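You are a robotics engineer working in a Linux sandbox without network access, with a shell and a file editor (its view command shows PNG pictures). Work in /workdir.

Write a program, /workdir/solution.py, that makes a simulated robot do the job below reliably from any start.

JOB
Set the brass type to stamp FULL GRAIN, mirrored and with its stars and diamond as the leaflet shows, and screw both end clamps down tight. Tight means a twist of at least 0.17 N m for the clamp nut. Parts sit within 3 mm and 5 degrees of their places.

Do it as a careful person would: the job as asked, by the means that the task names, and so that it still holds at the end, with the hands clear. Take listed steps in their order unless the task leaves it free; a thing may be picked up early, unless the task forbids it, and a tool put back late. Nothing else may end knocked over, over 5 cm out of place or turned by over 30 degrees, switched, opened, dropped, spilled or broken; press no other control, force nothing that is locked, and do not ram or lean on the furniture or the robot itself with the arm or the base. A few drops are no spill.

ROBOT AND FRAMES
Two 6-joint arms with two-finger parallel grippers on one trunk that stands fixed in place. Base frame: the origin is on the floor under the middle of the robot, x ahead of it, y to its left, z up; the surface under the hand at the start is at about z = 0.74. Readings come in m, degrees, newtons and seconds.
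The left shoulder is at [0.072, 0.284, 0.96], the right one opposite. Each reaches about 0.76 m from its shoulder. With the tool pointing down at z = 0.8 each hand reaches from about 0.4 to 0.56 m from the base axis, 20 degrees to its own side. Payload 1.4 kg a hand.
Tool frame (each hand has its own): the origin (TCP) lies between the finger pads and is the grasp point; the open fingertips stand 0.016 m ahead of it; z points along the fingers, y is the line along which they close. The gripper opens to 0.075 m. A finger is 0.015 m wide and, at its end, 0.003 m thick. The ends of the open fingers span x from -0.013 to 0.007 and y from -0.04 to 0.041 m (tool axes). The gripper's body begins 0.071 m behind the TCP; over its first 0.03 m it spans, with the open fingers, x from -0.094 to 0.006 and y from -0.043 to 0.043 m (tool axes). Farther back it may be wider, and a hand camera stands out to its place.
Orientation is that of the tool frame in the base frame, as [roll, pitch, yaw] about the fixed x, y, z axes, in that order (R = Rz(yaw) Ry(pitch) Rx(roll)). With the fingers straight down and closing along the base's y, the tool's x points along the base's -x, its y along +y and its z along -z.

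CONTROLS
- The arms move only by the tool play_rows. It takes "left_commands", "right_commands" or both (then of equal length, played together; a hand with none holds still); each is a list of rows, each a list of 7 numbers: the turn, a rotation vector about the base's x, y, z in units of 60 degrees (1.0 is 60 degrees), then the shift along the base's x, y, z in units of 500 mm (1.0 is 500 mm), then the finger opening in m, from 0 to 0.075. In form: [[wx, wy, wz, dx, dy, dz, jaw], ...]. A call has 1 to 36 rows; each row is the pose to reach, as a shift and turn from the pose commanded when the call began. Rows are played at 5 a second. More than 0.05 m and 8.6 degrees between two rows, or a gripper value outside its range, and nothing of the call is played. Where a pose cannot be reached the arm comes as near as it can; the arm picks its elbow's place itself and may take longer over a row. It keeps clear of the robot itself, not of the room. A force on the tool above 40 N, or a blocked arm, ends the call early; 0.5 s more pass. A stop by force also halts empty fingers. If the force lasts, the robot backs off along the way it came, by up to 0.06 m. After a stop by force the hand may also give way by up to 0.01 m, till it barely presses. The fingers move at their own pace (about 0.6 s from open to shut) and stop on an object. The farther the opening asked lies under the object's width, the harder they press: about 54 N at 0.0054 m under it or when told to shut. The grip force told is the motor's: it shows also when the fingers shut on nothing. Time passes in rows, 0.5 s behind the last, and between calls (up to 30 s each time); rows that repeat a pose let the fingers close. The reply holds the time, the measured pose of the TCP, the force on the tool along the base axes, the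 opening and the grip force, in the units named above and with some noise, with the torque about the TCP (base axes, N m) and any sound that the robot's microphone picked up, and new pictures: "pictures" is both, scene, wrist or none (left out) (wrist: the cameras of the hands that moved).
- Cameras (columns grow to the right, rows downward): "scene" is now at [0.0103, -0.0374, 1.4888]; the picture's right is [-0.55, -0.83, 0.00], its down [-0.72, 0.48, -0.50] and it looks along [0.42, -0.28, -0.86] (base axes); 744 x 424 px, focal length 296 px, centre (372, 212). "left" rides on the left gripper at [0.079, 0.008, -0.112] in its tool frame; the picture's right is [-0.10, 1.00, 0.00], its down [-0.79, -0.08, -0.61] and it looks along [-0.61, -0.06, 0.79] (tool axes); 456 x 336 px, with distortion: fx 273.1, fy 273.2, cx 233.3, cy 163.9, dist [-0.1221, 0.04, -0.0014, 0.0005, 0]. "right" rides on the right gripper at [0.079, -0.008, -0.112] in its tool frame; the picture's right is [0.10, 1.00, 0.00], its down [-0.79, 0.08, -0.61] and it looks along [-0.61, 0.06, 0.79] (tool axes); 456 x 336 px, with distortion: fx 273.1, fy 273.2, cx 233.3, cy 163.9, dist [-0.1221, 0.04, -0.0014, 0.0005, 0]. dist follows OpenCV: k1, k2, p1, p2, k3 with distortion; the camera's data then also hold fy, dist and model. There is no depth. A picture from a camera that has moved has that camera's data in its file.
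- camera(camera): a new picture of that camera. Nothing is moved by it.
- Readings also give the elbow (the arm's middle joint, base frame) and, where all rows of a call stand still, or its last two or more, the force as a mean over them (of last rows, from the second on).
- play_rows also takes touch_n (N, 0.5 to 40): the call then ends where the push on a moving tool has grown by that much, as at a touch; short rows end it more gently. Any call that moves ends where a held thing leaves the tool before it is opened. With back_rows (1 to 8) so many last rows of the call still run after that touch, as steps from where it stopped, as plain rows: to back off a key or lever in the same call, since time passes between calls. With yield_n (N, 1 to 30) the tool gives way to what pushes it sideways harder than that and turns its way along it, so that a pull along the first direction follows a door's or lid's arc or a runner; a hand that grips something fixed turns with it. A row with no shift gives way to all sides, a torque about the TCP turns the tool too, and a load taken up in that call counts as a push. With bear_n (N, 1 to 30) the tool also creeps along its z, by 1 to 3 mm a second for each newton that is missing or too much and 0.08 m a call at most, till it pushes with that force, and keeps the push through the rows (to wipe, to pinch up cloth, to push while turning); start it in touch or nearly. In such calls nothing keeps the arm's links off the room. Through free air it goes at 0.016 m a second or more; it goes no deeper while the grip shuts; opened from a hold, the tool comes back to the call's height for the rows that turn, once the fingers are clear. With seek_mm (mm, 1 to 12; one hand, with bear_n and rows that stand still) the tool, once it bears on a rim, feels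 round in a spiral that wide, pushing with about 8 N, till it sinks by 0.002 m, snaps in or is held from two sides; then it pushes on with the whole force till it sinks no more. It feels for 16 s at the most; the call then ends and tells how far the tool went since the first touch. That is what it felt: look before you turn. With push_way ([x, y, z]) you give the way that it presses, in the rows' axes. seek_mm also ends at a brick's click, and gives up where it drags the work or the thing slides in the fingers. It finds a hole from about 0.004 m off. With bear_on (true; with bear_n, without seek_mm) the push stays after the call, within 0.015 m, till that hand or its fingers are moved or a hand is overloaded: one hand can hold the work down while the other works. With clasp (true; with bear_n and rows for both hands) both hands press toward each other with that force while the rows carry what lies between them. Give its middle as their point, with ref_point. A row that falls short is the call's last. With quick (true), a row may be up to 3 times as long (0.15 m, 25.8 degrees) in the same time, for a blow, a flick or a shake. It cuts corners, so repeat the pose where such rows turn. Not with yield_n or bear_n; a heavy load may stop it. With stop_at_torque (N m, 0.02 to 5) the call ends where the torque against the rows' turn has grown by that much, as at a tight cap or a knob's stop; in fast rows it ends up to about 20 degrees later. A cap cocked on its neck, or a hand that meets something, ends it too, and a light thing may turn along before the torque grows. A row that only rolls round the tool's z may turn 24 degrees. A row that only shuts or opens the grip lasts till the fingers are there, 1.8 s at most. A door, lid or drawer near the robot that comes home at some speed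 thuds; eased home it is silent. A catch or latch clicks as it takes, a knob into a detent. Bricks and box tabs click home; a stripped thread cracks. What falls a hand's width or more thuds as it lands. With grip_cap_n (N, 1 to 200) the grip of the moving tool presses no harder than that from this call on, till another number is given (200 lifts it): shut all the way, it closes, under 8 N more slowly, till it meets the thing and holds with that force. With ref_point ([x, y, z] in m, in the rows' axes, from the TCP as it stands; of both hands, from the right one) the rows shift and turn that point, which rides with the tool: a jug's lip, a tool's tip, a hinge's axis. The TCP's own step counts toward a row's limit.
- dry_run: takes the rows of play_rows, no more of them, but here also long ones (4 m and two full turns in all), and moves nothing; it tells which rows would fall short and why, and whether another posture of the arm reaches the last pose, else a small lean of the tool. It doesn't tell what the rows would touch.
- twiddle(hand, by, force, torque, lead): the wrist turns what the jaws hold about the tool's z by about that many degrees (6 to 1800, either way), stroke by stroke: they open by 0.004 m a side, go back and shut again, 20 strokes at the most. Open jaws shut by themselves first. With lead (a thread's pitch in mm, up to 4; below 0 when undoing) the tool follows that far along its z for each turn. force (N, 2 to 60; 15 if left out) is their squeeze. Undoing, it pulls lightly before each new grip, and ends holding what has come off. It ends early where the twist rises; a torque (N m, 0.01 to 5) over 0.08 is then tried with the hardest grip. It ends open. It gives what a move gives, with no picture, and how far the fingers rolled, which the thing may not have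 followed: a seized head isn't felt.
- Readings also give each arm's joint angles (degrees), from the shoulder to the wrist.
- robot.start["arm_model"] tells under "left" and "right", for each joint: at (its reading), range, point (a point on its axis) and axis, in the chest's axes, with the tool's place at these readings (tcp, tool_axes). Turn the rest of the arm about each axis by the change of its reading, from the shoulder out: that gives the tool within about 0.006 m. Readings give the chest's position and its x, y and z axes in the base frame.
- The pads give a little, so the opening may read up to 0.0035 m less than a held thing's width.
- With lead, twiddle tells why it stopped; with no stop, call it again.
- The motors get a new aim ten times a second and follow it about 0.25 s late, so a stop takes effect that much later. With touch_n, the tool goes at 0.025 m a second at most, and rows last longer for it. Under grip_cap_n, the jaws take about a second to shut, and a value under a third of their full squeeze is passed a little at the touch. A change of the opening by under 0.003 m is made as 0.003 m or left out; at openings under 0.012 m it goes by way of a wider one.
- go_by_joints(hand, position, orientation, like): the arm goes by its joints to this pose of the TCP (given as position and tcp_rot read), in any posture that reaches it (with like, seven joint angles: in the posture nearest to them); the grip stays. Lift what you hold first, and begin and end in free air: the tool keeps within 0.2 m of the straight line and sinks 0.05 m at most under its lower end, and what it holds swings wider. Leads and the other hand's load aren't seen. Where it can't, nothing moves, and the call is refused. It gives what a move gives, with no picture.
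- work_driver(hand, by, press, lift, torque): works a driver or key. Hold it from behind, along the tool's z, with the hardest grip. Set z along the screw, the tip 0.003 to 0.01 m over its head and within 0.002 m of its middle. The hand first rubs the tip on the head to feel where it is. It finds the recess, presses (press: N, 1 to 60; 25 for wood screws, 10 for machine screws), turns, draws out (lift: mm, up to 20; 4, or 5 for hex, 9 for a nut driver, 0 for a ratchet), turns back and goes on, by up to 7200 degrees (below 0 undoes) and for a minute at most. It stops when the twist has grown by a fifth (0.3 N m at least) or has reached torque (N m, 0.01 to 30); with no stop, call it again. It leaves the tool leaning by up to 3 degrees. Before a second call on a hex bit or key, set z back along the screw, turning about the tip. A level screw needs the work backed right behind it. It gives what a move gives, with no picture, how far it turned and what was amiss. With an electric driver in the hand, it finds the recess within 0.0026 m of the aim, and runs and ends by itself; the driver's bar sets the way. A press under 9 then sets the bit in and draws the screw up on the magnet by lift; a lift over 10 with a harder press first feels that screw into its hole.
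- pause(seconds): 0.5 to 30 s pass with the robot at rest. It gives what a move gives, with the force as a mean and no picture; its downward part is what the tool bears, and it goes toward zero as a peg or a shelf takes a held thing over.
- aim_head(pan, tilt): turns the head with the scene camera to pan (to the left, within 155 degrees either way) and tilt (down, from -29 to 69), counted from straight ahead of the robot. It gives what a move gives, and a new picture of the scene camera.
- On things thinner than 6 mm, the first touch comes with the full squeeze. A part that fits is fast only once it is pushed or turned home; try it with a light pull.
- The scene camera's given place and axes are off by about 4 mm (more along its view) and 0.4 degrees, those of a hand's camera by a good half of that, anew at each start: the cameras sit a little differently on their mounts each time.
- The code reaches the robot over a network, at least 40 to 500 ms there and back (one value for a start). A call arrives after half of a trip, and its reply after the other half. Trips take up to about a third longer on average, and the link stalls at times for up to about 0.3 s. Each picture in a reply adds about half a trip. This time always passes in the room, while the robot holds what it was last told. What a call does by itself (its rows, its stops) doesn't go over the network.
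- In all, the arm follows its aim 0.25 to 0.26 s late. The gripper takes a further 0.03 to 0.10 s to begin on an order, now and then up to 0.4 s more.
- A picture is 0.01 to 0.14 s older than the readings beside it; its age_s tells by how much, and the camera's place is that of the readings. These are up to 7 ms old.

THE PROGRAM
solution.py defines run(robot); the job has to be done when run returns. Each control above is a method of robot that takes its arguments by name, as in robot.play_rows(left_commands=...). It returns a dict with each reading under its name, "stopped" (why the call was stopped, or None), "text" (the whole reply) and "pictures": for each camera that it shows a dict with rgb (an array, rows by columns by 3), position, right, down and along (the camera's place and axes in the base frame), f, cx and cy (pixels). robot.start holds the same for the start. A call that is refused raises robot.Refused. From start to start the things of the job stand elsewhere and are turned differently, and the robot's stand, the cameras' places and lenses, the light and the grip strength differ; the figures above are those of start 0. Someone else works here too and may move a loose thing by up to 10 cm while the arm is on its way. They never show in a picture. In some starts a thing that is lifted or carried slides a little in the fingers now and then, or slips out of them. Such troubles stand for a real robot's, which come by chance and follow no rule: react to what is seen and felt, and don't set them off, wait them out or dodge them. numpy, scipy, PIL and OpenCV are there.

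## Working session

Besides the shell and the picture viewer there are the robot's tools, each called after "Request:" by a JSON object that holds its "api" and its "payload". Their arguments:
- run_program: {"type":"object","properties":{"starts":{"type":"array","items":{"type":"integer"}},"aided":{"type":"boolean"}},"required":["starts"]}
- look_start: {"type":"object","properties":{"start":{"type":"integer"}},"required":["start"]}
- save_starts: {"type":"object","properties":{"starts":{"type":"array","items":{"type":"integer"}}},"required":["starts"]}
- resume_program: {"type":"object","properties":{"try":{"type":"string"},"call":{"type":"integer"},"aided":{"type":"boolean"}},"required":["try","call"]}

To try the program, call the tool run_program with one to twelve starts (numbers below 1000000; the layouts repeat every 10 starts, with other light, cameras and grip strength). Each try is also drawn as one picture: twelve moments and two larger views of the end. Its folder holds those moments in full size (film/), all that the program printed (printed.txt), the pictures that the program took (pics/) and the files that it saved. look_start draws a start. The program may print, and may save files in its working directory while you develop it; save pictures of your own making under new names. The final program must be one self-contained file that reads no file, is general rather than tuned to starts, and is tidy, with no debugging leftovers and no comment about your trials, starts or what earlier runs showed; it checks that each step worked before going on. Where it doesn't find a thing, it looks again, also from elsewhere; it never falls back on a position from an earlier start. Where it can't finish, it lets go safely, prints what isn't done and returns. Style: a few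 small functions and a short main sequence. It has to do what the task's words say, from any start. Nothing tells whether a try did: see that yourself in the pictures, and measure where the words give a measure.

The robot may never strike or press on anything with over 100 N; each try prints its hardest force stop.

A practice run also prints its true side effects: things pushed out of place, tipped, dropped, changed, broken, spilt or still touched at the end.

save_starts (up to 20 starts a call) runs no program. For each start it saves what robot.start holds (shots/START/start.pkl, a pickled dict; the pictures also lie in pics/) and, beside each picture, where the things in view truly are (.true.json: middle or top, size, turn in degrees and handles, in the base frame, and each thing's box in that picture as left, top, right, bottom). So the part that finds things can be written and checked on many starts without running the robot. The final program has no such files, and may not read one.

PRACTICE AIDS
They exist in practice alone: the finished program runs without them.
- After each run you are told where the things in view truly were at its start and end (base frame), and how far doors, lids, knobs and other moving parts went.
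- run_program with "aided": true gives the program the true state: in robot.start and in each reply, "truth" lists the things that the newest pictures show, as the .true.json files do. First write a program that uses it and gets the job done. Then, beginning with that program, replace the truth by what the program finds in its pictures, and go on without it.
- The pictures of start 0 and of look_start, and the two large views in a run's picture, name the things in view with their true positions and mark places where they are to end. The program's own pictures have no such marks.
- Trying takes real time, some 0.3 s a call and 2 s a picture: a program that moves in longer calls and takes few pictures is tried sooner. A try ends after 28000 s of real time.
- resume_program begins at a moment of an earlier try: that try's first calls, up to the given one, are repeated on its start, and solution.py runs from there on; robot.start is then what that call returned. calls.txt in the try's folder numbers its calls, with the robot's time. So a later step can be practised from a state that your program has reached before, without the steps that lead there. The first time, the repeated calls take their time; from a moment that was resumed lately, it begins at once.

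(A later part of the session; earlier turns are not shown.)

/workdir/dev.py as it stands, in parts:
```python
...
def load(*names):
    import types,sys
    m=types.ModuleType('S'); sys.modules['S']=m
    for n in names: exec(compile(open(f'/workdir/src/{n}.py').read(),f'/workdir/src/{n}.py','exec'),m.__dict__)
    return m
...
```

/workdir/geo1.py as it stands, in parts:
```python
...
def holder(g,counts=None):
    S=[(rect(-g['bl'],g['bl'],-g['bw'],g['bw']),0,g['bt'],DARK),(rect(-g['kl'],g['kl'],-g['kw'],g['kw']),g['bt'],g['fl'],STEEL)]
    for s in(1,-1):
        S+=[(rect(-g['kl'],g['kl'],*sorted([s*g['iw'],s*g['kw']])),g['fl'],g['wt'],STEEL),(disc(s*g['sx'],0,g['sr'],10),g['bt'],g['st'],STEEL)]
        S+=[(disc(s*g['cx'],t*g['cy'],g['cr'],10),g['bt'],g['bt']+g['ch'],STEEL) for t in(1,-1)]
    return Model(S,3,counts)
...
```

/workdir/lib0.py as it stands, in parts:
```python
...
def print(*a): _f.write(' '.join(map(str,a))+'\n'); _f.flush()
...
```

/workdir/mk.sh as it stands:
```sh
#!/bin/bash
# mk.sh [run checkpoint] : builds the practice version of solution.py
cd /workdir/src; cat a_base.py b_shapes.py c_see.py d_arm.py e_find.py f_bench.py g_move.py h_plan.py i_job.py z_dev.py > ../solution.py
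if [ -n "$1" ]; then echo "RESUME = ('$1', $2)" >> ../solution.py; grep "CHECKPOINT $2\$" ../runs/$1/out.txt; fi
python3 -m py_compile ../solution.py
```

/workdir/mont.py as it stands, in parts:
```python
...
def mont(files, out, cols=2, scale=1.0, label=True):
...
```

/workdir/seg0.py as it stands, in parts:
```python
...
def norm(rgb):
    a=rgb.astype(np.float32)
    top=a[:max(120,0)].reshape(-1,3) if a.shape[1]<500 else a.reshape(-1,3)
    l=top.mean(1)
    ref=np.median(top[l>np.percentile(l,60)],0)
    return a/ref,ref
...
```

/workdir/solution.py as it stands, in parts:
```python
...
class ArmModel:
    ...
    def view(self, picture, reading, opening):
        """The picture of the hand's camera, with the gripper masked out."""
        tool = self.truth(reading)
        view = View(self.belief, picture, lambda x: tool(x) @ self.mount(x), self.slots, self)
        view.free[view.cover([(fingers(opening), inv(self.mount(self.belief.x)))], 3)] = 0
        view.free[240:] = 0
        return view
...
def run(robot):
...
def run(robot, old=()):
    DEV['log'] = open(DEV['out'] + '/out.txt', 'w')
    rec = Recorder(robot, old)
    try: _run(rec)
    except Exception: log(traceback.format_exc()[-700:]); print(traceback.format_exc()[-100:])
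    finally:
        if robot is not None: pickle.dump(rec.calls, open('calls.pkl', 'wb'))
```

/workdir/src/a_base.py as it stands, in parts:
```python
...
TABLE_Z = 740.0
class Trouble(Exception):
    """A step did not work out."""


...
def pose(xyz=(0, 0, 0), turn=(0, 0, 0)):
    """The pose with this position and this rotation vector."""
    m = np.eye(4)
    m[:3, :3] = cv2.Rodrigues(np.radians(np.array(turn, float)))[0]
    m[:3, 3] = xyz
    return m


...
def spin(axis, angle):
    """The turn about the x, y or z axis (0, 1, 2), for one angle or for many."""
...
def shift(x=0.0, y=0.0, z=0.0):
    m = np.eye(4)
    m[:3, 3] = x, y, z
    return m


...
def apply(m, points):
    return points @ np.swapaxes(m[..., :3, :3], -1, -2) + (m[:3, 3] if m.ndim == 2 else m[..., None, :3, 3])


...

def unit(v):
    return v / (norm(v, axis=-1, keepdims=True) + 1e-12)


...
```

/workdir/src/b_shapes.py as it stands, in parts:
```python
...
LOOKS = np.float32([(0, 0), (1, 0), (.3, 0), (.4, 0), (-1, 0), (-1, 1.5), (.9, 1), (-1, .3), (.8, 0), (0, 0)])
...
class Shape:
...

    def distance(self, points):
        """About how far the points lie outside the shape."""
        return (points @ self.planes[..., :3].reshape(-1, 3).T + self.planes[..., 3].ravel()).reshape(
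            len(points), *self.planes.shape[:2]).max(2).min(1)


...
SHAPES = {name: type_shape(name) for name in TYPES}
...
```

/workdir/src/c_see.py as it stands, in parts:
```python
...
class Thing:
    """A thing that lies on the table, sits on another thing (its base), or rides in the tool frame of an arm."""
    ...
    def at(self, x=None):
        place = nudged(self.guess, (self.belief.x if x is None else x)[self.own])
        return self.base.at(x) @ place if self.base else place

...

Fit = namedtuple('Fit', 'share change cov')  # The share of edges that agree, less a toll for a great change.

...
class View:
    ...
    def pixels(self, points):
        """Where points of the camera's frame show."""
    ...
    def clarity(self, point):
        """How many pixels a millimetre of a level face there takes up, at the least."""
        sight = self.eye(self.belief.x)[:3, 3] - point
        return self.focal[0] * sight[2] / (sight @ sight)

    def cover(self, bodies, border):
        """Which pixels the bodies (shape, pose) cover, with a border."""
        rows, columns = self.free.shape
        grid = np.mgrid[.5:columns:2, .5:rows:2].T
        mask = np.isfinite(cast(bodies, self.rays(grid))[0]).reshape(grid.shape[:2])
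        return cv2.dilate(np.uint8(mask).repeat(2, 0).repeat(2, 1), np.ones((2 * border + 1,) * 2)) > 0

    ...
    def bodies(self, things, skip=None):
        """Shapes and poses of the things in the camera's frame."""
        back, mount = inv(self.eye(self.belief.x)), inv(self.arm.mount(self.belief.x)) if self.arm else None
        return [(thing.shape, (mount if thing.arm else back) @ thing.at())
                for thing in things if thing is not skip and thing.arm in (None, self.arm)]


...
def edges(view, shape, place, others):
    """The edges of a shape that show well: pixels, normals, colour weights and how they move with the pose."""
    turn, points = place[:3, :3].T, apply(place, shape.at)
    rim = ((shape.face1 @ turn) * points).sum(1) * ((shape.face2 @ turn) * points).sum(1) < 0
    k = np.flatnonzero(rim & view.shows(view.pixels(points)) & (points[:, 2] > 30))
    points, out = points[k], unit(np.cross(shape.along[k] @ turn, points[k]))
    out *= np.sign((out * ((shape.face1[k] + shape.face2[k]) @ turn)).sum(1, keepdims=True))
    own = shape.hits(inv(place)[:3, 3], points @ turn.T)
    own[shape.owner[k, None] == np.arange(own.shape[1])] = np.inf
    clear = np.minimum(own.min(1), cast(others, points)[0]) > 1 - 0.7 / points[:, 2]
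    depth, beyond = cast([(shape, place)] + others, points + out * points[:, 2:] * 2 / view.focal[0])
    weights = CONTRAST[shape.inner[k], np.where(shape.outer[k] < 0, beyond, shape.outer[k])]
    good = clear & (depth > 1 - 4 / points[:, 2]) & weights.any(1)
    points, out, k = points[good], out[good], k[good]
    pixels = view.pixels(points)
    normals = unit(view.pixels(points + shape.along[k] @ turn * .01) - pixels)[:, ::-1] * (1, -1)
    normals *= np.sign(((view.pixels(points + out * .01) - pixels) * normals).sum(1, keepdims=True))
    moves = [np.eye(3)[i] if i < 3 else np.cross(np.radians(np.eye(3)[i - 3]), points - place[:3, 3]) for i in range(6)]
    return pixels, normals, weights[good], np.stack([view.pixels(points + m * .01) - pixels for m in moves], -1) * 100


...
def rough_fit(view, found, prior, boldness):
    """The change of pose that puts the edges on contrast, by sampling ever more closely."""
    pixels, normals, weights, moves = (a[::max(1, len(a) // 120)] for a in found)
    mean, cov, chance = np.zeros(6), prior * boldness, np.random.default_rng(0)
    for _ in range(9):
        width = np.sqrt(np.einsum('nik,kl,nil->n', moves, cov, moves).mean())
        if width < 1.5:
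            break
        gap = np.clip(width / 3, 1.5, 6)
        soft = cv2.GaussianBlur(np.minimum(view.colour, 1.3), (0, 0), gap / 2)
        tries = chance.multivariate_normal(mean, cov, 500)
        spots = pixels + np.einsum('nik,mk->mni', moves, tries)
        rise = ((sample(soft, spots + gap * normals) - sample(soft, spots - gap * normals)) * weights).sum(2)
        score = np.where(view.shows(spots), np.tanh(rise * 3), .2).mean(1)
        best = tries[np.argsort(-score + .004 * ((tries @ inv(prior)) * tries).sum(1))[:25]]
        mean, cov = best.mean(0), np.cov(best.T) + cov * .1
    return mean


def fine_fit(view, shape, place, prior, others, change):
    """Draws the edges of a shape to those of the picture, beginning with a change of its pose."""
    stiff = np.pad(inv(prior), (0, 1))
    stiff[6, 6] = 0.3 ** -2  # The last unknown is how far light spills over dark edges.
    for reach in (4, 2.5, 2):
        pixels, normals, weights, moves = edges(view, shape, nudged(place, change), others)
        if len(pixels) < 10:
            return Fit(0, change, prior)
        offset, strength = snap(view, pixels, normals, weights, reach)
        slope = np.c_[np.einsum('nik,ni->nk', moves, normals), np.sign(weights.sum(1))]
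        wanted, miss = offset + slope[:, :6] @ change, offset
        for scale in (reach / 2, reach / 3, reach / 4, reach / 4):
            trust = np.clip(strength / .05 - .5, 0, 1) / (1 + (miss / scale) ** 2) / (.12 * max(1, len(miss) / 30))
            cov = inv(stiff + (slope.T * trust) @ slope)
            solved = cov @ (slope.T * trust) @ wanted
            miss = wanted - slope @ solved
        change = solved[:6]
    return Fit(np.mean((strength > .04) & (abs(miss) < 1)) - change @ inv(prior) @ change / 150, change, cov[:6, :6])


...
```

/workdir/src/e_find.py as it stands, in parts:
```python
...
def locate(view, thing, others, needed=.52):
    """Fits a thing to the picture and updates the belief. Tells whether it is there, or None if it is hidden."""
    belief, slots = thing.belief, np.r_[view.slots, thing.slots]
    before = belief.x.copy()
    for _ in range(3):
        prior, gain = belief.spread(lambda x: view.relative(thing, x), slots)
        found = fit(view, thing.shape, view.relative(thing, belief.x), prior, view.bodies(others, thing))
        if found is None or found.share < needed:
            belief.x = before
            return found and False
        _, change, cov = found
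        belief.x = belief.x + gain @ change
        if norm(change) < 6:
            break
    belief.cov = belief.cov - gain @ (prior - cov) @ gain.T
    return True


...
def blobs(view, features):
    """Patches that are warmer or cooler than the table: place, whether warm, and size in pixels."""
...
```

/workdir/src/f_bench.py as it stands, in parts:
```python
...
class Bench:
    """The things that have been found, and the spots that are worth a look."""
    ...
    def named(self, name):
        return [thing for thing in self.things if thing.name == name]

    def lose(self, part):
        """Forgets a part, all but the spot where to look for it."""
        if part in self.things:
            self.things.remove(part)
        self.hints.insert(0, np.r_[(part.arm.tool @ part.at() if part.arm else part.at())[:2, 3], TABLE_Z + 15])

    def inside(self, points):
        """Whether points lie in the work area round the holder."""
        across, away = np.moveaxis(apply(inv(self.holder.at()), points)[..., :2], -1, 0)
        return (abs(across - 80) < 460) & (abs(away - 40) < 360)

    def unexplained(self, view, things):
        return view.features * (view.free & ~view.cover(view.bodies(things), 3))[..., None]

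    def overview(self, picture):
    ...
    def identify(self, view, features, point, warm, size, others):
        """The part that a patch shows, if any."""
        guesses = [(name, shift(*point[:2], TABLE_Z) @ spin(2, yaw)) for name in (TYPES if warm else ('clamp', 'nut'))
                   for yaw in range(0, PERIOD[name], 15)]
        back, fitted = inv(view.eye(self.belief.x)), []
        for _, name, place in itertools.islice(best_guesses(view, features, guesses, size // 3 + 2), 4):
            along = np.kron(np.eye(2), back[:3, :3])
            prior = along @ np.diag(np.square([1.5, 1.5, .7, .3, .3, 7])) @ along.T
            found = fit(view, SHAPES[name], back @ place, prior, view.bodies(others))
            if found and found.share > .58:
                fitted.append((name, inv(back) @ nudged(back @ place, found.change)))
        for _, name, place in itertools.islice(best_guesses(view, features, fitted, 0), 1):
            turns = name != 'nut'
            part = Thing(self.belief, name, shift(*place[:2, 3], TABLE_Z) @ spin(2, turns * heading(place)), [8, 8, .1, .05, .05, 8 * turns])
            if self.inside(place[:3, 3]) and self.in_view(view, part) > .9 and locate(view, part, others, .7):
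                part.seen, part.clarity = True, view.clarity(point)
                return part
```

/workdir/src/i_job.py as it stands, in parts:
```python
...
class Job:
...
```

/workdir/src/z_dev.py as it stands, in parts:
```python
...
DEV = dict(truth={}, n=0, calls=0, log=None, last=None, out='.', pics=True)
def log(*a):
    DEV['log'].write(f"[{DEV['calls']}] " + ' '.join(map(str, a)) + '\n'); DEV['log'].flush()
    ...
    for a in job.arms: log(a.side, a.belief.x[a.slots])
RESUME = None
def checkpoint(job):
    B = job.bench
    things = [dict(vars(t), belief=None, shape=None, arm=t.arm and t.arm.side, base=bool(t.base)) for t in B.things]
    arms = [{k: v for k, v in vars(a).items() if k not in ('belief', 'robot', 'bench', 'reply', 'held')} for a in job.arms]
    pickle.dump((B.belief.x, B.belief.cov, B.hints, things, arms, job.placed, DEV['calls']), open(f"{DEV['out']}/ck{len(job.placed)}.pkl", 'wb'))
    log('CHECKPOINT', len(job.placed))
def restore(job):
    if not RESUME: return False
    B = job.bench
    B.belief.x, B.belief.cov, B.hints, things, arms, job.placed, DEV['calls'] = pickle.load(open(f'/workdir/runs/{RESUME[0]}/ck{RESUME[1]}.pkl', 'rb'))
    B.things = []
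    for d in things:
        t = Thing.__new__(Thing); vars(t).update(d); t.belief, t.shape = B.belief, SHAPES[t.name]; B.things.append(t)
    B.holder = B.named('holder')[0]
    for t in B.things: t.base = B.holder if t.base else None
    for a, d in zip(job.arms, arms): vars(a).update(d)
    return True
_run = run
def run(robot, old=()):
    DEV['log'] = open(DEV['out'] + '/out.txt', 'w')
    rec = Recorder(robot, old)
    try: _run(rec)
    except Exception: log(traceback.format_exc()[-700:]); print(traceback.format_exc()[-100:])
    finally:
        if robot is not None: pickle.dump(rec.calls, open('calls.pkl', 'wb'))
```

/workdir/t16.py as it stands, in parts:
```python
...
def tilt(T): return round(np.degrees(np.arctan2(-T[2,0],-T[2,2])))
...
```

```bash
cd /workdir; cat > t24.py <<'E'
import pickle,sys,numpy as np
calls=pickle.load(open(f'/workdir/runs/{sys.argv[1]}/calls.pkl','rb'))
for i,(n,k,r) in enumerate(calls):
    if r.get('stopped') and 'left the tool' in r['stopped']:
        print(i,r['stopped'], r['time'], [ (c[2].get('time')) for c in calls[i-5:i]], r['right_position'], r['left_position'], calls[i-1][2].get('right_position'))
seen={}
for i,(n,k,r) in enumerate(calls):
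    for t in r.get('truth') or []:
        if t.get('tilt',0)>45 and 'type' in t['name']:
            seen.setdefault(t['name'],[]).append(i); last=t
print(seen); print(last)
E
python3 t24.py 031_start0; python3 t24.py 031_start1; python3 t24.py 022_start1; cat mont.py; cat replay.py
```

```text
112 stopped in row 8 (right hand): the held thing left the tool; the commanded pose is now the measured one 204.8 [None, 200.1, 201.3, None, 202.8] [0.3217, -0.2739, 0.8312] [0.2359, 0.3999, 0.9922] [0.3152, -0.2395, 0.817]
{'star type': [112, 113, 114, 115, 116, 117, 118, 119, 120, 121, 122, 123, 124, 125, 126, 127, 128, 129, 130, 131, 132, 133, 134, 135, 136, 137, 138, 139, 140, 141, 142, 143, 144, 145, 146, 147, 148, 149, 150, 151, 152, 153, 154, 155, 156, 157, 158, 159, 160, 161, 162, 163, 164, 165, 166, 167, 168, 169, 170, 171, 172, 173, 174, 175, 176, 177, 178, 179, 180, 181, 182, 183, 184, 185, 186, 187, 188, 189, 190, 191, 192, 193, 194, 195, 196, 197, 198, 199, 200, 201, 202, 203, 204, 205, 206, 207, 208, 209, 210, 211, 212, 213, 214, 215, 216, 217, 218, 219, 220, 221, 222, 223, 224, 225, 226, 227, 228, 229, 230, 231, 232, 233, 234, 235, 236, 237, 238, 239, 240, 241, 242, 243, 244, 245, 246, 247, 248, 249, 250, 251, 252, 253, 254, 255, 256, 257, 258, 259, 260, 261, 262, 263, 264, 265, 266, 267, 268, 269, 270, 271, 272, 273, 274, 275, 276, 277, 278, 279, 280, 281, 282, 283, 284, 285, 286, 287, 288, 289, 290, 291, 292, 293, 294, 295, 296, 297, 298, 299, 300, 301, 302, 303, 304, 305, 306, 307, 308, 309, 310, 311, 312, 313, 314, 315, 316, 317, 318, 319, 320, 321, 322, 323, 324, 325, 326, 327, 328, 329, 330, 331, 332, 333, 334, 335, 336, 337, 338, 339, 340, 341, 342, 343, 344, 345, 346, 347, 348, 349, 350, 351, 352, 353, 354, 355, 356, 357, 358, 359, 360, 361, 362, 363, 364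, 365, 366, 367, 368, 369, 370, 371, 372, 373, 374, 375, 376, 377, 378, 379, 380, 381, 382, 383, 384, 385, 386, 387, 388, 389, 390, 391, 392, 393, 394, 395, 396, 397, 398, 399, 400, 401, 402, 403, 404, 405, 406, 407, 408, 409, 410, 411, 412, 413, 414, 415, 416, 417, 418, 419, 420, 421, 422, 423, 424, 425, 426, 427, 428, 429, 430, 431, 432, 433, 434, 435, 436, 437, 438, 439, 440, 441, 442, 443, 444, 445, 446, 447, 448, 449, 450, 451, 452, 453, 454, 455, 456, 457, 458, 459, 460, 461, 462, 463, 464, 465, 466, 467, 468, 469, 470, 471, 472, 473, 474, 475, 476, 477, 478, 479, 480, 481, 482, 483, 484, 485, 486, 487, 488, 489, 490, 491, 492, 493, 494, 495, 496, 497, 498, 499, 500, 501, 502, 503, 504, 505, 506, 507, 508, 509, 510, 511, 512, 513, 514, 515, 516, 517, 518, 519, 520, 521, 522, 523, 524, 525, 526, 527, 528, 529, 530, 531, 532, 533, 534, 535, 536, 537, 538, 539, 540, 541, 542, 543, 544, 545, 546, 547, 548, 549, 550, 551, 552, 553, 554, 555, 556, 557, 558, 559, 560, 561, 562, 563, 564, 565, 566, 567, 568, 569, 570, 571, 572, 573, 574, 575, 576, 577, 578, 579, 580, 581, 582, 583, 584, 585, 586, 587, 588, 589, 590, 591, 592, 593, 594, 595, 596, 597, 598, 599, 600, 601, 602, 603, 604, 605, 606, 607, 608, 609, 610, 611, 612, 613, 614, 615, 616, 617, 618, 619, 620, 621, 622, 623, 624, 625, 626, 627, 628, 629, 630, 631, 632, 633, 634, 635, 636, 637, 638, 639, 640, 641, 642, 643, 644, 645, 646, 647, 648, 649, 650, 651, 652, 653, 654, 655, 656, 657, 658, 659, 660, 661, 662, 663, 664, 665, 666, 667, 668, 669, 670, 671, 672, 673, 674, 675, 676, 677, 678, 679, 680, 681, 682, 683, 684, 685, 686, 687, 688, 689, 690, 691, 692, 693, 694, 695, 696, 697, 698, 699, 700, 701, 702, 703, 704, 705, 706, 707, 708, 709, 710, 711, 712, 713, 714, 715, 716, 717, 718, 719, 720, 721, 722, 723, 724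, 725, 726, 727, 728, 729, 730, 731, 732, 733, 734, 735, 736, 737, 738, 739, 740, 741, 742, 743, 744, 745, 746, 747, 748, 749, 750, 751, 752, 753, 754, 755, 756, 757, 758, 759, 760, 761, 762, 763, 764, 765, 766, 767, 768, 769, 770, 771, 772, 773, 774, 775, 776, 777, 778, 779, 780, 781, 782, 783, 784, 785, 786, 787, 788, 789, 790, 791, 792, 793, 794, 795, 796, 797, 798, 799, 800, 801, 802, 803, 804, 805, 806, 807, 808, 809, 810, 811, 812, 813, 814, 815, 816, 817, 818, 819, 820, 821, 822, 823, 824, 825, 826, 827, 828, 829, 830, 831, 832, 833, 834, 835, 836, 837, 838, 839, 840, 841, 842, 843, 844, 845, 846, 847, 848, 849, 850, 851, 852, 853, 854, 855, 856, 857, 858, 859, 860, 861, 862, 863, 864, 865, 866, 867, 868, 869, 870, 871, 872, 873, 874, 875, 876, 877, 878, 879, 880, 881, 882, 883, 884, 885, 886, 887, 888, 889, 890, 891, 892, 893, 894, 895, 896, 897, 898, 899, 900, 901, 902, 903, 904, 905, 906, 907, 908, 909, 910, 911, 912, 913, 914, 915, 916, 917, 918, 919, 920, 921, 922, 923, 924, 925, 926, 927, 928, 929, 930, 931, 932, 933, 934, 935, 936, 937, 938, 939, 940, 941, 942, 943, 944, 945, 946, 947, 948, 949, 950, 951, 952, 953, 954, 955, 956, 957, 958, 959, 960, 961, 962, 963, 964, 965, 966, 967, 968, 969, 970, 971, 972, 973, 974, 975, 976, 977, 978, 979, 980, 981, 982, 983, 984, 985, 986, 987, 988, 989, 990, 991, 992, 993, 994, 995, 996, 997, 998, 999, 1000, 1001, 1002, 1003, 1004, 1005, 1006, 1007, 1008, 1009, 1010, 1011, 1012, 1013, 1014, 1015, 1016, 1017, 1018, 1019, 1020, 1021, 1022, 1023, 1024, 1025, 1026, 1027, 1028, 1029, 1030, 1031, 1032, 1033, 1034, 1035, 1036, 1037, 1038, 1039, 1040, 1041, 1042, 1043, 1044, 1045, 1046, 1047, 1048, 1049, 1050, 1051, 1052, 1053, 1054, 1055, 1056, 1057, 1058, 1059, 1060, 1061, 1062, 1063, 1064, 1065, 1066, 1067, 1068, 1069, 1070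, 1071, 1072, 1073, 1074, 1075, 1076, 1077, 1078, 1079, 1080, 1081, 1082, 1083, 1084, 1085, 1086, 1087, 1088, 1089, 1090, 1091, 1092, 1093, 1094, 1095, 1096, 1097, 1098, 1099, 1100, 1101, 1102, 1103, 1104, 1105, 1106, 1107, 1108, 1109, 1110, 1111, 1112, 1113, 1114, 1115, 1116, 1117, 1118, 1119, 1120, 1121, 1122, 1123, 1124, 1125, 1126, 1127, 1128, 1129, 1130, 1131, 1132, 1133, 1134, 1135, 1136, 1137, 1138, 1139, 1140, 1141, 1142, 1143, 1144, 1145, 1146, 1147, 1148, 1149, 1150, 1151, 1152, 1153, 1154, 1155, 1156, 1157, 1158, 1159, 1160, 1161, 1162, 1163, 1164, 1165, 1166, 1167, 1168, 1169, 1170, 1171, 1172, 1173, 1174, 1175, 1176, 1177, 1178, 1179, 1180, 1181, 1182, 1183, 1184, 1185, 1186, 1187, 1188, 1189, 1190, 1191, 1192, 1193, 1194, 1195, 1196, 1197, 1198, 1199, 1200, 1201, 1202, 1203, 1204, 1205, 1206, 1207, 1208, 1209, 1210, 1211, 1212, 1213, 1214, 1215, 1216, 1217, 1218, 1219, 1220, 1221, 1222, 1223, 1224, 1225, 1226, 1227, 1228, 1229, 1230, 1231, 1232, 1233, 1234, 1235, 1236, 1237, 1238, 1239, 1240, 1241, 1242, 1243, 1244, 1245, 1246, 1247, 1248, 1249, 1250, 1251, 1252, 1253, 1254, 1255, 1256, 1257, 1258, 1259, 1260, 1261, 1262, 1263, 1264, 1265, 1266, 1267, 1268, 1269, 1270, 1271, 1272, 1273, 1274, 1275, 1276, 1277, 1278, 1279, 1280, 1281, 1282, 1283, 1284, 1285, 1286, 1287, 1288, 1289, 1290, 1291, 1292, 1293, 1294, 1295, 1296, 1297, 1298, 1299, 1300, 1301, 1302, 1303, 1304, 1305, 1306, 1307, 1308, 1309, 1310, 1311, 1312, 1313, 1314, 1315, 1316, 1317, 1318, 1319, 1320, 1321, 1322, 1323, 1324, 1325, 1326, 1327, 1328, 1329, 1330, 1331, 1332, 1333, 1334, 1335, 1336, 1337, 1338, 1339, 1340, 1341, 1342, 1343, 1344, 1345, 1346, 1347, 1348, 1349, 1350, 1351, 1352, 1353, 1354, 1355, 1356, 1357, 1358, 1359, 1360, 1361, 1362, 1363, 1364, 1365, 1366, 1367, 1368, 1369, 1370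, 1371, 1372, 1373, 1374, 1375, 1376, 1377, 1378, 1379, 1380, 1381, 1382, 1383, 1384, 1385, 1386, 1387, 1388, 1389, 1390, 1391, 1392, 1393, 1394, 1395, 1396, 1397, 1398, 1399, 1400, 1401, 1402, 1403, 1404, 1405, 1406, 1407, 1408, 1409, 1410, 1411, 1412, 1413, 1414, 1415, 1416, 1417, 1418, 1419, 1420, 1421, 1422, 1423, 1424, 1425, 1426, 1427, 1428, 1429, 1430, 1431, 1432, 1433, 1434, 1435, 1436, 1437, 1438, 1439, 1440, 1441, 1442, 1443, 1444, 1445, 1446, 1447, 1448, 1449, 1450, 1451, 1452, 1453, 1454, 1455, 1456, 1457, 1458, 1459, 1460, 1461, 1462, 1463, 1464, 1465, 1466, 1467, 1468, 1469, 1470, 1471, 1472, 1473, 1474, 1475, 1476, 1477, 1478, 1479, 1480, 1481, 1482, 1483, 1484, 1485, 1486, 1487, 1488, 1489, 1490, 1491, 1492, 1493, 1494, 1495, 1496, 1497, 1498, 1499, 1500, 1501, 1502, 1503, 1504, 1505, 1506, 1507, 1508, 1509, 1510, 1511, 1512, 1513, 1514, 1515, 1516, 1517, 1518, 1519, 1520, 1521, 1522, 1523, 1524, 1525, 1526, 1527, 1528, 1529, 1530, 1531, 1532, 1533, 1534, 1535, 1536, 1537, 1538, 1539, 1540, 1541, 1542, 1543, 1544, 1545, 1546, 1547, 1548, 1549, 1550, 1551, 1552, 1553, 1554, 1555, 1556, 1557, 1558, 1559, 1560, 1561, 1562, 1563, 1564, 1565, 1566, 1567, 1568, 1569, 1570, 1571, 1572, 1573, 1574, 1575, 1576, 1577, 1578, 1579, 1580, 1581, 1582, 1583, 1584, 1585, 1586, 1587, 1588, 1589, 1590, 1591, 1592, 1593, 1594, 1595, 1596, 1597, 1598, 1599, 1600, 1601, 1602, 1603, 1604, 1605, 1606, 1607, 1608, 1609, 1610, 1611, 1612, 1613, 1614, 1615, 1616, 1617, 1618, 1619, 1620, 1621, 1622, 1623, 1624, 1625, 1626, 1627, 1628, 1629, 1630, 1631, 1632, 1633, 1634, 1635, 1636, 1637, 1638, 1639, 1640, 1641, 1642, 1643, 1644, 1645, 1646, 1647, 1648, 1649, 1650, 1651, 1652, 1653, 1654, 1655, 1656, 1657, 1658, 1659, 1660, 1661, 1662, 1663, 1664, 1665, 1666]}
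{'name': 'star type', 'centre': [0.343, -0.282, 0.746], 'size': [0.012, 0.02, 0.023], 'yaw': -144.0, 'tilt': 90, 'foot_top_z': [0.74, 0.752]}
451 stopped in row 1 (right hand): the held thing left the tool; the commanded pose is now the measured one 826.2 [821.8, None, 823.5, 824.6, None] [0.3196, 0.0088, 0.8239] [0.2295, 0.4043, 0.987] None
{'letter f type': [451, 452, 453, 454]}
{'name': 'letter f type', 'centre': [0.336, -0.003, 0.746], 'size': [0.013, 0.02, 0.023], 'yaw': -19.0, 'tilt': 90, 'foot_top_z': [0.74, 0.753]}
144 stopped in row 4 (right hand): the held thing left the tool; the commanded pose is now the measured one 317.4 [305.4, 306.6, None, 308.3, 316.1] [0.3221, -0.3748, 0.9897] [0.2305, 0.4032, 0.9897] [0.2373, -0.3974, 0.9867]
{'letter u type': [144]}
{'name': 'letter u type', 'centre': [0.35, -0.399, 0.747], 'size': [0.014, 0.02, 0.023], 'yaw': -12.0, 'tilt': 90, 'foot_top_z': [0.74, 0.754]}
import sys, cv2, numpy as np
def mont(files, out, cols=2, scale=1.0, label=True):
    ims=[cv2.imread(f) if isinstance(f,str) else f for f in files]
    ims=[cv2.resize(i,None,fx=scale,fy=scale,interpolation=cv2.INTER_CUBIC if scale>1 else cv2.INTER_AREA) for i in ims]
    h=max(i.shape[0] for i in ims); w=max(i.shape[1] for i in ims)
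    rows=(len(ims)+cols-1)//cols
    M=np.zeros((rows*h,cols*w,3),np.uint8)
    for k,i in enumerate(ims):
        r,c=divmod(k,cols)
        M[r*h:r*h+i.shape[0],c*w:c*w+i.shape[1]]=i
        if label and isinstance(files[k],str):
            cv2.putText(M,files[k][-28:],(c*w+3,r*h+12),0,0.4,(0,0,255),1)
    cv2.imwrite(out,M)
if __name__=='__main__':
    mont(sys.argv[4:],sys.argv[1],int(sys.argv[2]),float(sys.argv[3]))
import sys,pickle,os,types
os.makedirs('/workdir/rp',exist_ok=True); os.system('rm -f /workdir/rp/*')
m=types.ModuleType('S'); sys.modules['S']=m; exec(compile(open('/workdir/solution.py').read(),'/workdir/solution.py','exec'),m.__dict__)
m.DEV['out']='/workdir/rp'
m.run(None,pickle.load(open(f'/workdir/runs/{sys.argv[1]}/calls.pkl','rb')))
```

```bash
cd /workdir; cat > t24.py <<'E'
import pickle,sys,numpy as np,cv2
from mont import mont
calls=pickle.load(open(f'/workdir/runs/{sys.argv[1]}/calls.pkl','rb'))
ims=[]; used=[]
for i,(n,k,r) in enumerate(calls):
    T=[t for t in r.get('truth') or [] if t.get('tilt',0)>45 and ('type' in t['name'] or 'clamp' in t['name'])]
    for cam,p in (r.get('pictures') or {}).items():
        if cam=='scene' or not T: continue
        d=np.array(T[0]['centre'])-p['position']; c=np.array([d@p['right'],d@p['down'],d@p['along']])
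        u=c[:2]/c[2]*p['f']+(p['cx'],p['cy'])
        if c[2]>0 and 50<u[0]<406 and 30<u[1]<220 and np.linalg.norm(d)<.26 and all(np.linalg.norm(d-o)>.05 for o in used):
            used.append(d)
            im=cv2.getRectSubPix(np.ascontiguousarray(p['rgb'][...,::-1]),(90,90),tuple(u)); im=cv2.resize(im,None,fx=2.5,fy=2.5,interpolation=cv2.INTER_CUBIC)
            cv2.putText(im,f'{i}',(3,14),0,.5,(0,0,255),1); ims.append(im)
print(len(ims)); mont(ims[:15],'v/a.png',5)
E
python3 t24.py 031_start0
```

```text
15
```

View /workdir/v/a.png

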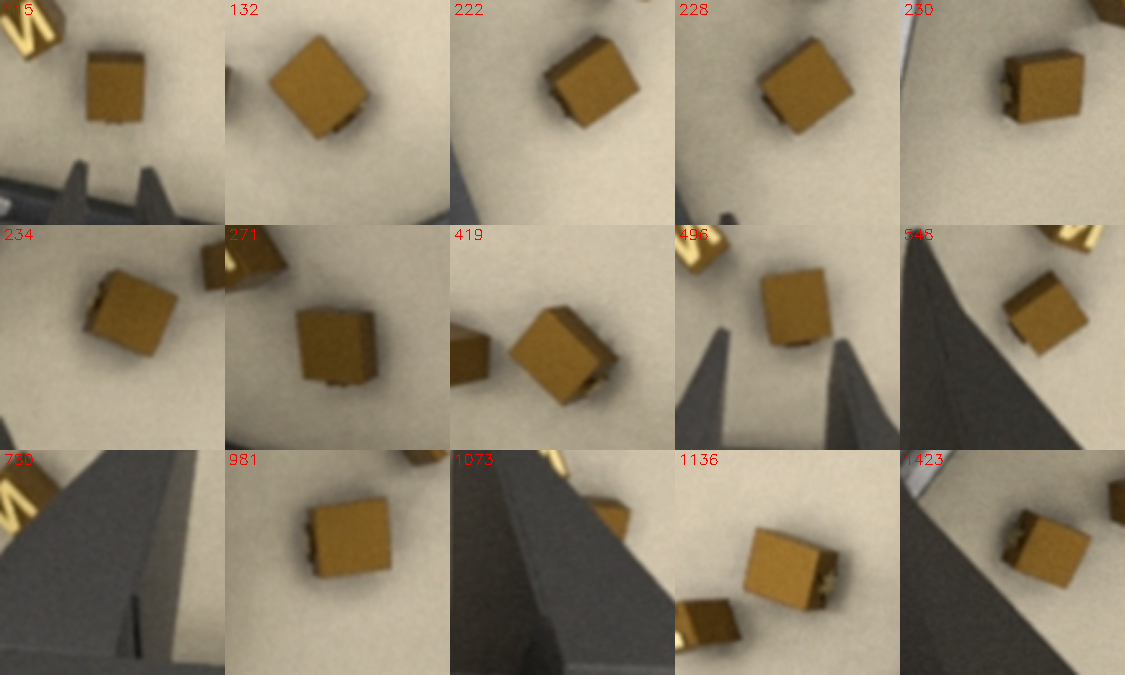

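```bash
cd /workdir; python3 - <<'E'
import re
s=open('src/z_dev.py').read()
a=s.index('RESUME = None'); b=s.index('_run = run')
s=s[:a]+'''RESUME = None
def checkpoint(job, tag=None):
    B, tag = job.bench, tag or len(job.placed)
    things = [dict(vars(t), belief=None, shape=None, arm=t.arm and t.arm.side, base=bool(t.base)) for t in B.things]
    arms = [{k: v for k, v in vars(a).items() if k not in ('belief', 'robot', 'bench', 'reply', 'held')} for a in job.arms]
    pickle.dump((B.belief.x, B.belief.cov, B.hints, things, arms, job.placed, DEV['calls']), open(f"{DEV['out']}/ck{tag}.pkl", 'wb'))
    log('CHECKPOINT', tag)
_recover = Job.recover
def recover(job):
    checkpoint(job, f"t{DEV['calls']}")
    _recover(job)
Job.recover = recover
def restore(job):
    if not RESUME: return False
    B = job.bench
    B.belief.x, B.belief.cov, B.hints, things, arms, job.placed, DEV['calls'] = pickle.load(open(f'/workdir/runs/{RESUME[0]}/ck{RESUME[1]}.pkl', 'rb'))
    B.things = []
    for a, d in zip(job.arms, arms): vars(a).update(d)
    for d in things:
        t = Thing.__new__(Thing); vars(t).update(d); t.belief, t.shape = B.belief, SHAPES[t.name]; B.things.append(t)
        if t.arm:
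            t.arm = job.arms[t.arm == 'left']; t.arm.held = t
            if t.arm.opening < 2 or 'left the tool' in (job.robot.start.get('stopped') or ''): B.lose(t); t.arm.held = None
    B.holder = B.named('holder')[0]
    for t in B.things: t.base = B.holder if t.base else None
    if str(RESUME[1]).startswith('t'): job.recover()
    return True
'''+s[b:]
open('src/z_dev.py','w').write(s)
s=open('mk.sh').read().replace("RESUME = ('$1', $2)","RESUME = ('$1', '$2')"); open('mk.sh','w').write(s)
s=open('replay.py').read().replace("'rb')))","'rb'))[:int(sys.argv[2]) if len(sys.argv)>2 else None])"); open('replay.py','w').write(s)
E
./mk.sh; time python3 replay.py 031_start0 114; grep CHECK rp/out.txt; cp rp/ckt112.pkl runs/031_start0/; grep -q 'CHECKPOINT t112' runs/031_start0/out.txt || echo '[112] CHECKPOINT t112' >> runs/031_start0/out.txt
time python3 replay.py 031_start1 453;  grep CHECK rp/out.txt; cp rp/ckt451.pkl runs/031_start1/; echo '[451] CHECKPOINT t451' >> runs/031_start1/out.txt; tail -12 rp/out.txt | cut -c1-170
python3 - <<'E'
import pickle
for r,i in ('031_start0',112),('031_start1',451),('022_start1',144):
    c=pickle.load(open(f'/workdir/runs/{r}/calls.pkl','rb'))
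    print([(x[0],x[2].get('right_opening')) for x in c[i-2:i+2]])
E
```

```text
[47] CHECKPOINT 0
[51] CHECKPOINT t51
[88] CHECKPOINT t88
[112] CHECKPOINT t112
[43] CHECKPOINT 0
[72] CHECKPOINT 1
[139] CHECKPOINT t139
[186] CHECKPOINT t186
[233] CHECKPOINT t233
[280] CHECKPOINT t280
[328] CHECKPOINT t328
[375] CHECKPOINT t375
[429] CHECKPOINT t429
[451] CHECKPOINT t451
[436] set down [-0.3   0.39 -1.12  0.16 -0.11 -0.03]
[439] look right 0.6s holder
[439] PLAN F right merit 1.00 width 20 tilt 8 [-0.54  0.   28.4 ] final
[442] look right 0.6s holder
[444] look right 0.6s holder
[447] look right 0.5s holder
[448] grip error [ 1.06 -0.21  0.16  0.    0.08 -0.3 ] opening 19.0 20 0
[450] look right 0.6s holder F*(-0.2,-2.1,-0.0,y-0,t0/0)
[450] in hand True [-0.1  -0.11  0.19  0.15  0.11 -0.24]
[451]   STOPPED play_rows stopped in row 1 (right hand): the held thing left the tool; the commanded pose is now the measured one
[451] TROUBLE the hand was stopped on its way
[451] CHECKPOINT t451
[('camera', None), ('play_rows', 0.0189), ('play_rows', 0.0), ('play_rows', 0.011)]
[('play_rows', 0.019), ('camera', None), ('play_rows', 0.0), ('play_rows', 0.011)]
[('play_rows', 0.0187), ('play_rows', 0.0187), ('play_rows', 0.0)]end of replay

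real	0m45.118s
user	1m2.564s
sys	0m1.552s
end of replay

real	1m47.103s
user	2m50.107s
sys	0m2.921s
```

```bash
cd /workdir; cp -r src old/src_031; python3 - <<'E'
def sub(f, a, b, n=1):
    s=open('src/'+f).read(); assert s.count(a)>=1, (f,a); open('src/'+f,'w').write(s.replace(a,b) if n==0 else s.replace(a,b,n))
sub('a_base.py','''    """A step did not work out."""
''','''    """A step did not work out, and may be tried again."""


class Hopeless(Exception):
    """The job cannot be finished."""
''')
sub('a_base.py','''def unit(v):''','''def tilt(m):
    return np.degrees(np.arccos(np.clip(m[2, 2], -1, 1)))


def unit(v):''')
sub('b_shapes.py','''    def distance(self, points):''','''    def laid(self, up):
        """The pose in which it lies on the table, over the origin, with this direction of its own upward."""
        turn = spin(1, -np.degrees(np.arctan2(np.hypot(*up[:2]), up[2]))) @ spin(2, -np.degrees(np.arctan2(up[1], up[0])))
        return shift(*-apply(turn, self.middle)[:2], TABLE_Z - apply(turn, self.corners)[:, 2].min()) @ turn

    def resting(self, place):
        """The pose in which it lies on the face that is lowest at this pose."""
        ups = -ConvexHull(self.corners).equations[:, :3].round(6) + 0.0
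        return self.laid(ups[np.argmax(ups @ place[2, :3])])

    def distance(self, points):''')
sub('c_see.py',"""Fit = namedtuple('Fit', 'share change cov')  # The share of edges that agree, less a toll for a great change.""",
"""# The share of edges that agree, less a toll for a great change, and by how many most of the sign's edges agree.
Fit = namedtuple('Fit', 'share sign change cov')""")
sub('c_see.py','''pixels, normals, colour weights and how they move with the pose."""''','''pixels, normals, colour weights, how they move with the pose, which are marks."""''')
sub('c_see.py','''    return pixels, normals, weights[good], np.stack([view.pixels(points + m * .01) - pixels for m in moves], -1) * 100
''','''    moves = np.stack([view.pixels(points + move * .01) - pixels for move in moves], -1) * 100
    return pixels, normals, weights[good], moves, shape.owner[k] < 0
''')
sub('c_see.py','pixels, normals, weights, moves = (a[','pixels, normals, weights, moves, _ = (a[')
sub('c_see.py','pixels, normals, weights, moves = edges(','pixels, normals, weights, moves, marks = edges(')
sub('c_see.py','return Fit(0, change, prior)','return Fit(0, 0, change, prior)')
sub('c_see.py','''    return Fit(np.mean((strength > .04) & (abs(miss) < 1)) - change @ inv(prior) @ change / 150, change, cov[:6, :6])''',
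'''    agree = (strength > .04) & (abs(miss) < 1)
    return Fit(agree.mean() - change @ inv(prior) @ change / 150, np.sum(agree[marks] - .5), change, cov[:6, :6])''')
sub('e_find.py','_, change, cov = found','*_, change, cov = found')
sub('f_bench.py','''        return view.features * (view.free & ~view.cover(view.bodies(things), 3))[..., None]
''','''        """The features of a picture, less those that are due to known things."""
        warm, cool = (view.cover(view.bodies([thing for thing in things if max(LOOKS[thing.shape.stuff, 0] * way) >= 0]), 3)
                      for way in (-1, 1))
        return view.features * (view.free & ~np.where(view.features[..., 0] < 0, warm, cool))[..., None]
''')
sub('f_bench.py','if found and found.share > .58:','if found and found.share > .58 and (found.sign > 0 or not warm):')
E
cat > t25.py <<'E'
# replays a run and lists the unexplained patches of each look
import sys,pickle,os,types,numpy as np
m=types.ModuleType('S'); sys.modules['S']=m; exec(compile(open('/workdir/solution.py').read(),'/workdir/solution.py','exec'),m.__dict__)
m.DEV['out']='/workdir/rp'
uh=m.Bench.update_hints
def f(self,view):
    b=[(m.apply(m.inv(self.holder.at()),p)[:2].round().tolist(),w,int(s),round(view.clarity(p),1)) for p,w,s in m.blobs(view,self.unexplained(view,self.things)) if self.inside(p) and view.clarity(p)>.7]
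    if b: print(m.DEV['calls'],len(self.things),b)
    uh(self,view)
m.Bench.update_hints=f
m.run(None,pickle.load(open(f'/workdir/runs/{sys.argv[1]}/calls.pkl','rb'))[:int(sys.argv[2])])
E
./mk.sh; python3 t25.py 031_start0 120 2>&1 | cut -c1-200 | tail -40
```

```text
19 6 [([211.0, 234.0], False, 44, np.float64(1.0))]
21 6 [([331.0, 72.0], True, 48, np.float64(0.7)), ([343.0, 97.0], False, 37, np.float64(0.8)), ([468.0, 337.0], False, 17, np.float64(0.8))]
23 7 [([349.0, 136.0], True, 27, np.float64(0.8))]
27 8 [([58.0, 92.0], True, 34, np.float64(1.2)), ([31.0, 176.0], True, 31, np.float64(1.2))]
29 11 [([11.0, 56.0], True, 38, np.float64(1.1)), ([-9.0, 115.0], True, 36, np.float64(1.3))]
35 16 [([-88.0, -69.0], True, 32, np.float64(0.8)), ([251.0, -67.0], False, 31, np.float64(0.8)), ([-7.0, 74.0], False, 17, np.float64(0.7))]
37 18 [([22.0, -35.0], False, 33, np.float64(0.8)), ([-128.0, 207.0], False, 19, np.float64(0.7))]
39 19 [([-43.0, -76.0], False, 36, np.float64(0.8)), ([-247.0, 117.0], False, 19, np.float64(0.7))]
41 20 [([-55.0, -124.0], False, 36, np.float64(0.8)), ([-270.0, 73.0], False, 19, np.float64(0.7))]
45 20 [([345.0, 148.0], True, 29, np.float64(0.8)), ([242.0, 309.0], False, 226, np.float64(1.1))]
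115 20 [([39.0, -82.0], True, 29, np.float64(1.1))]
end of replay
```

```bash
cd /workdir; cat > t26.py <<'E'
import sys,pickle,os,types,numpy as np,cv2
from mont import mont
m=types.ModuleType('S'); sys.modules['S']=m; exec(compile(open('/workdir/solution.py').read(),'/workdir/solution.py','exec'),m.__dict__)
m.DEV['out']='/workdir/rp'
uh=m.Bench.update_hints; ims=[]
def f(self,view):
    if m.DEV['calls'] in (35,37,39,41):
        u=self.unexplained(view,self.things)[...,0]
        im=(np.clip(view.colour*.6,0,1)[:250,:,::-1]**(1/2.2)*255).astype(np.uint8).copy()
        im[u[:250]>.45]=(255,0,0); im[u[:250]<-.8]=(0,0,255); ims.append(im)
    uh(self,view)
m.Bench.update_hints=f
try: m.run(None,pickle.load(open(f'/workdir/runs/{sys.argv[1]}/calls.pkl','rb'))[:int(sys.argv[2])])
except SystemExit: pass
mont(ims,'v/a.png',2,1.2)
E
python3 t26.py 031_start0 43
```

```text
(no output)
```

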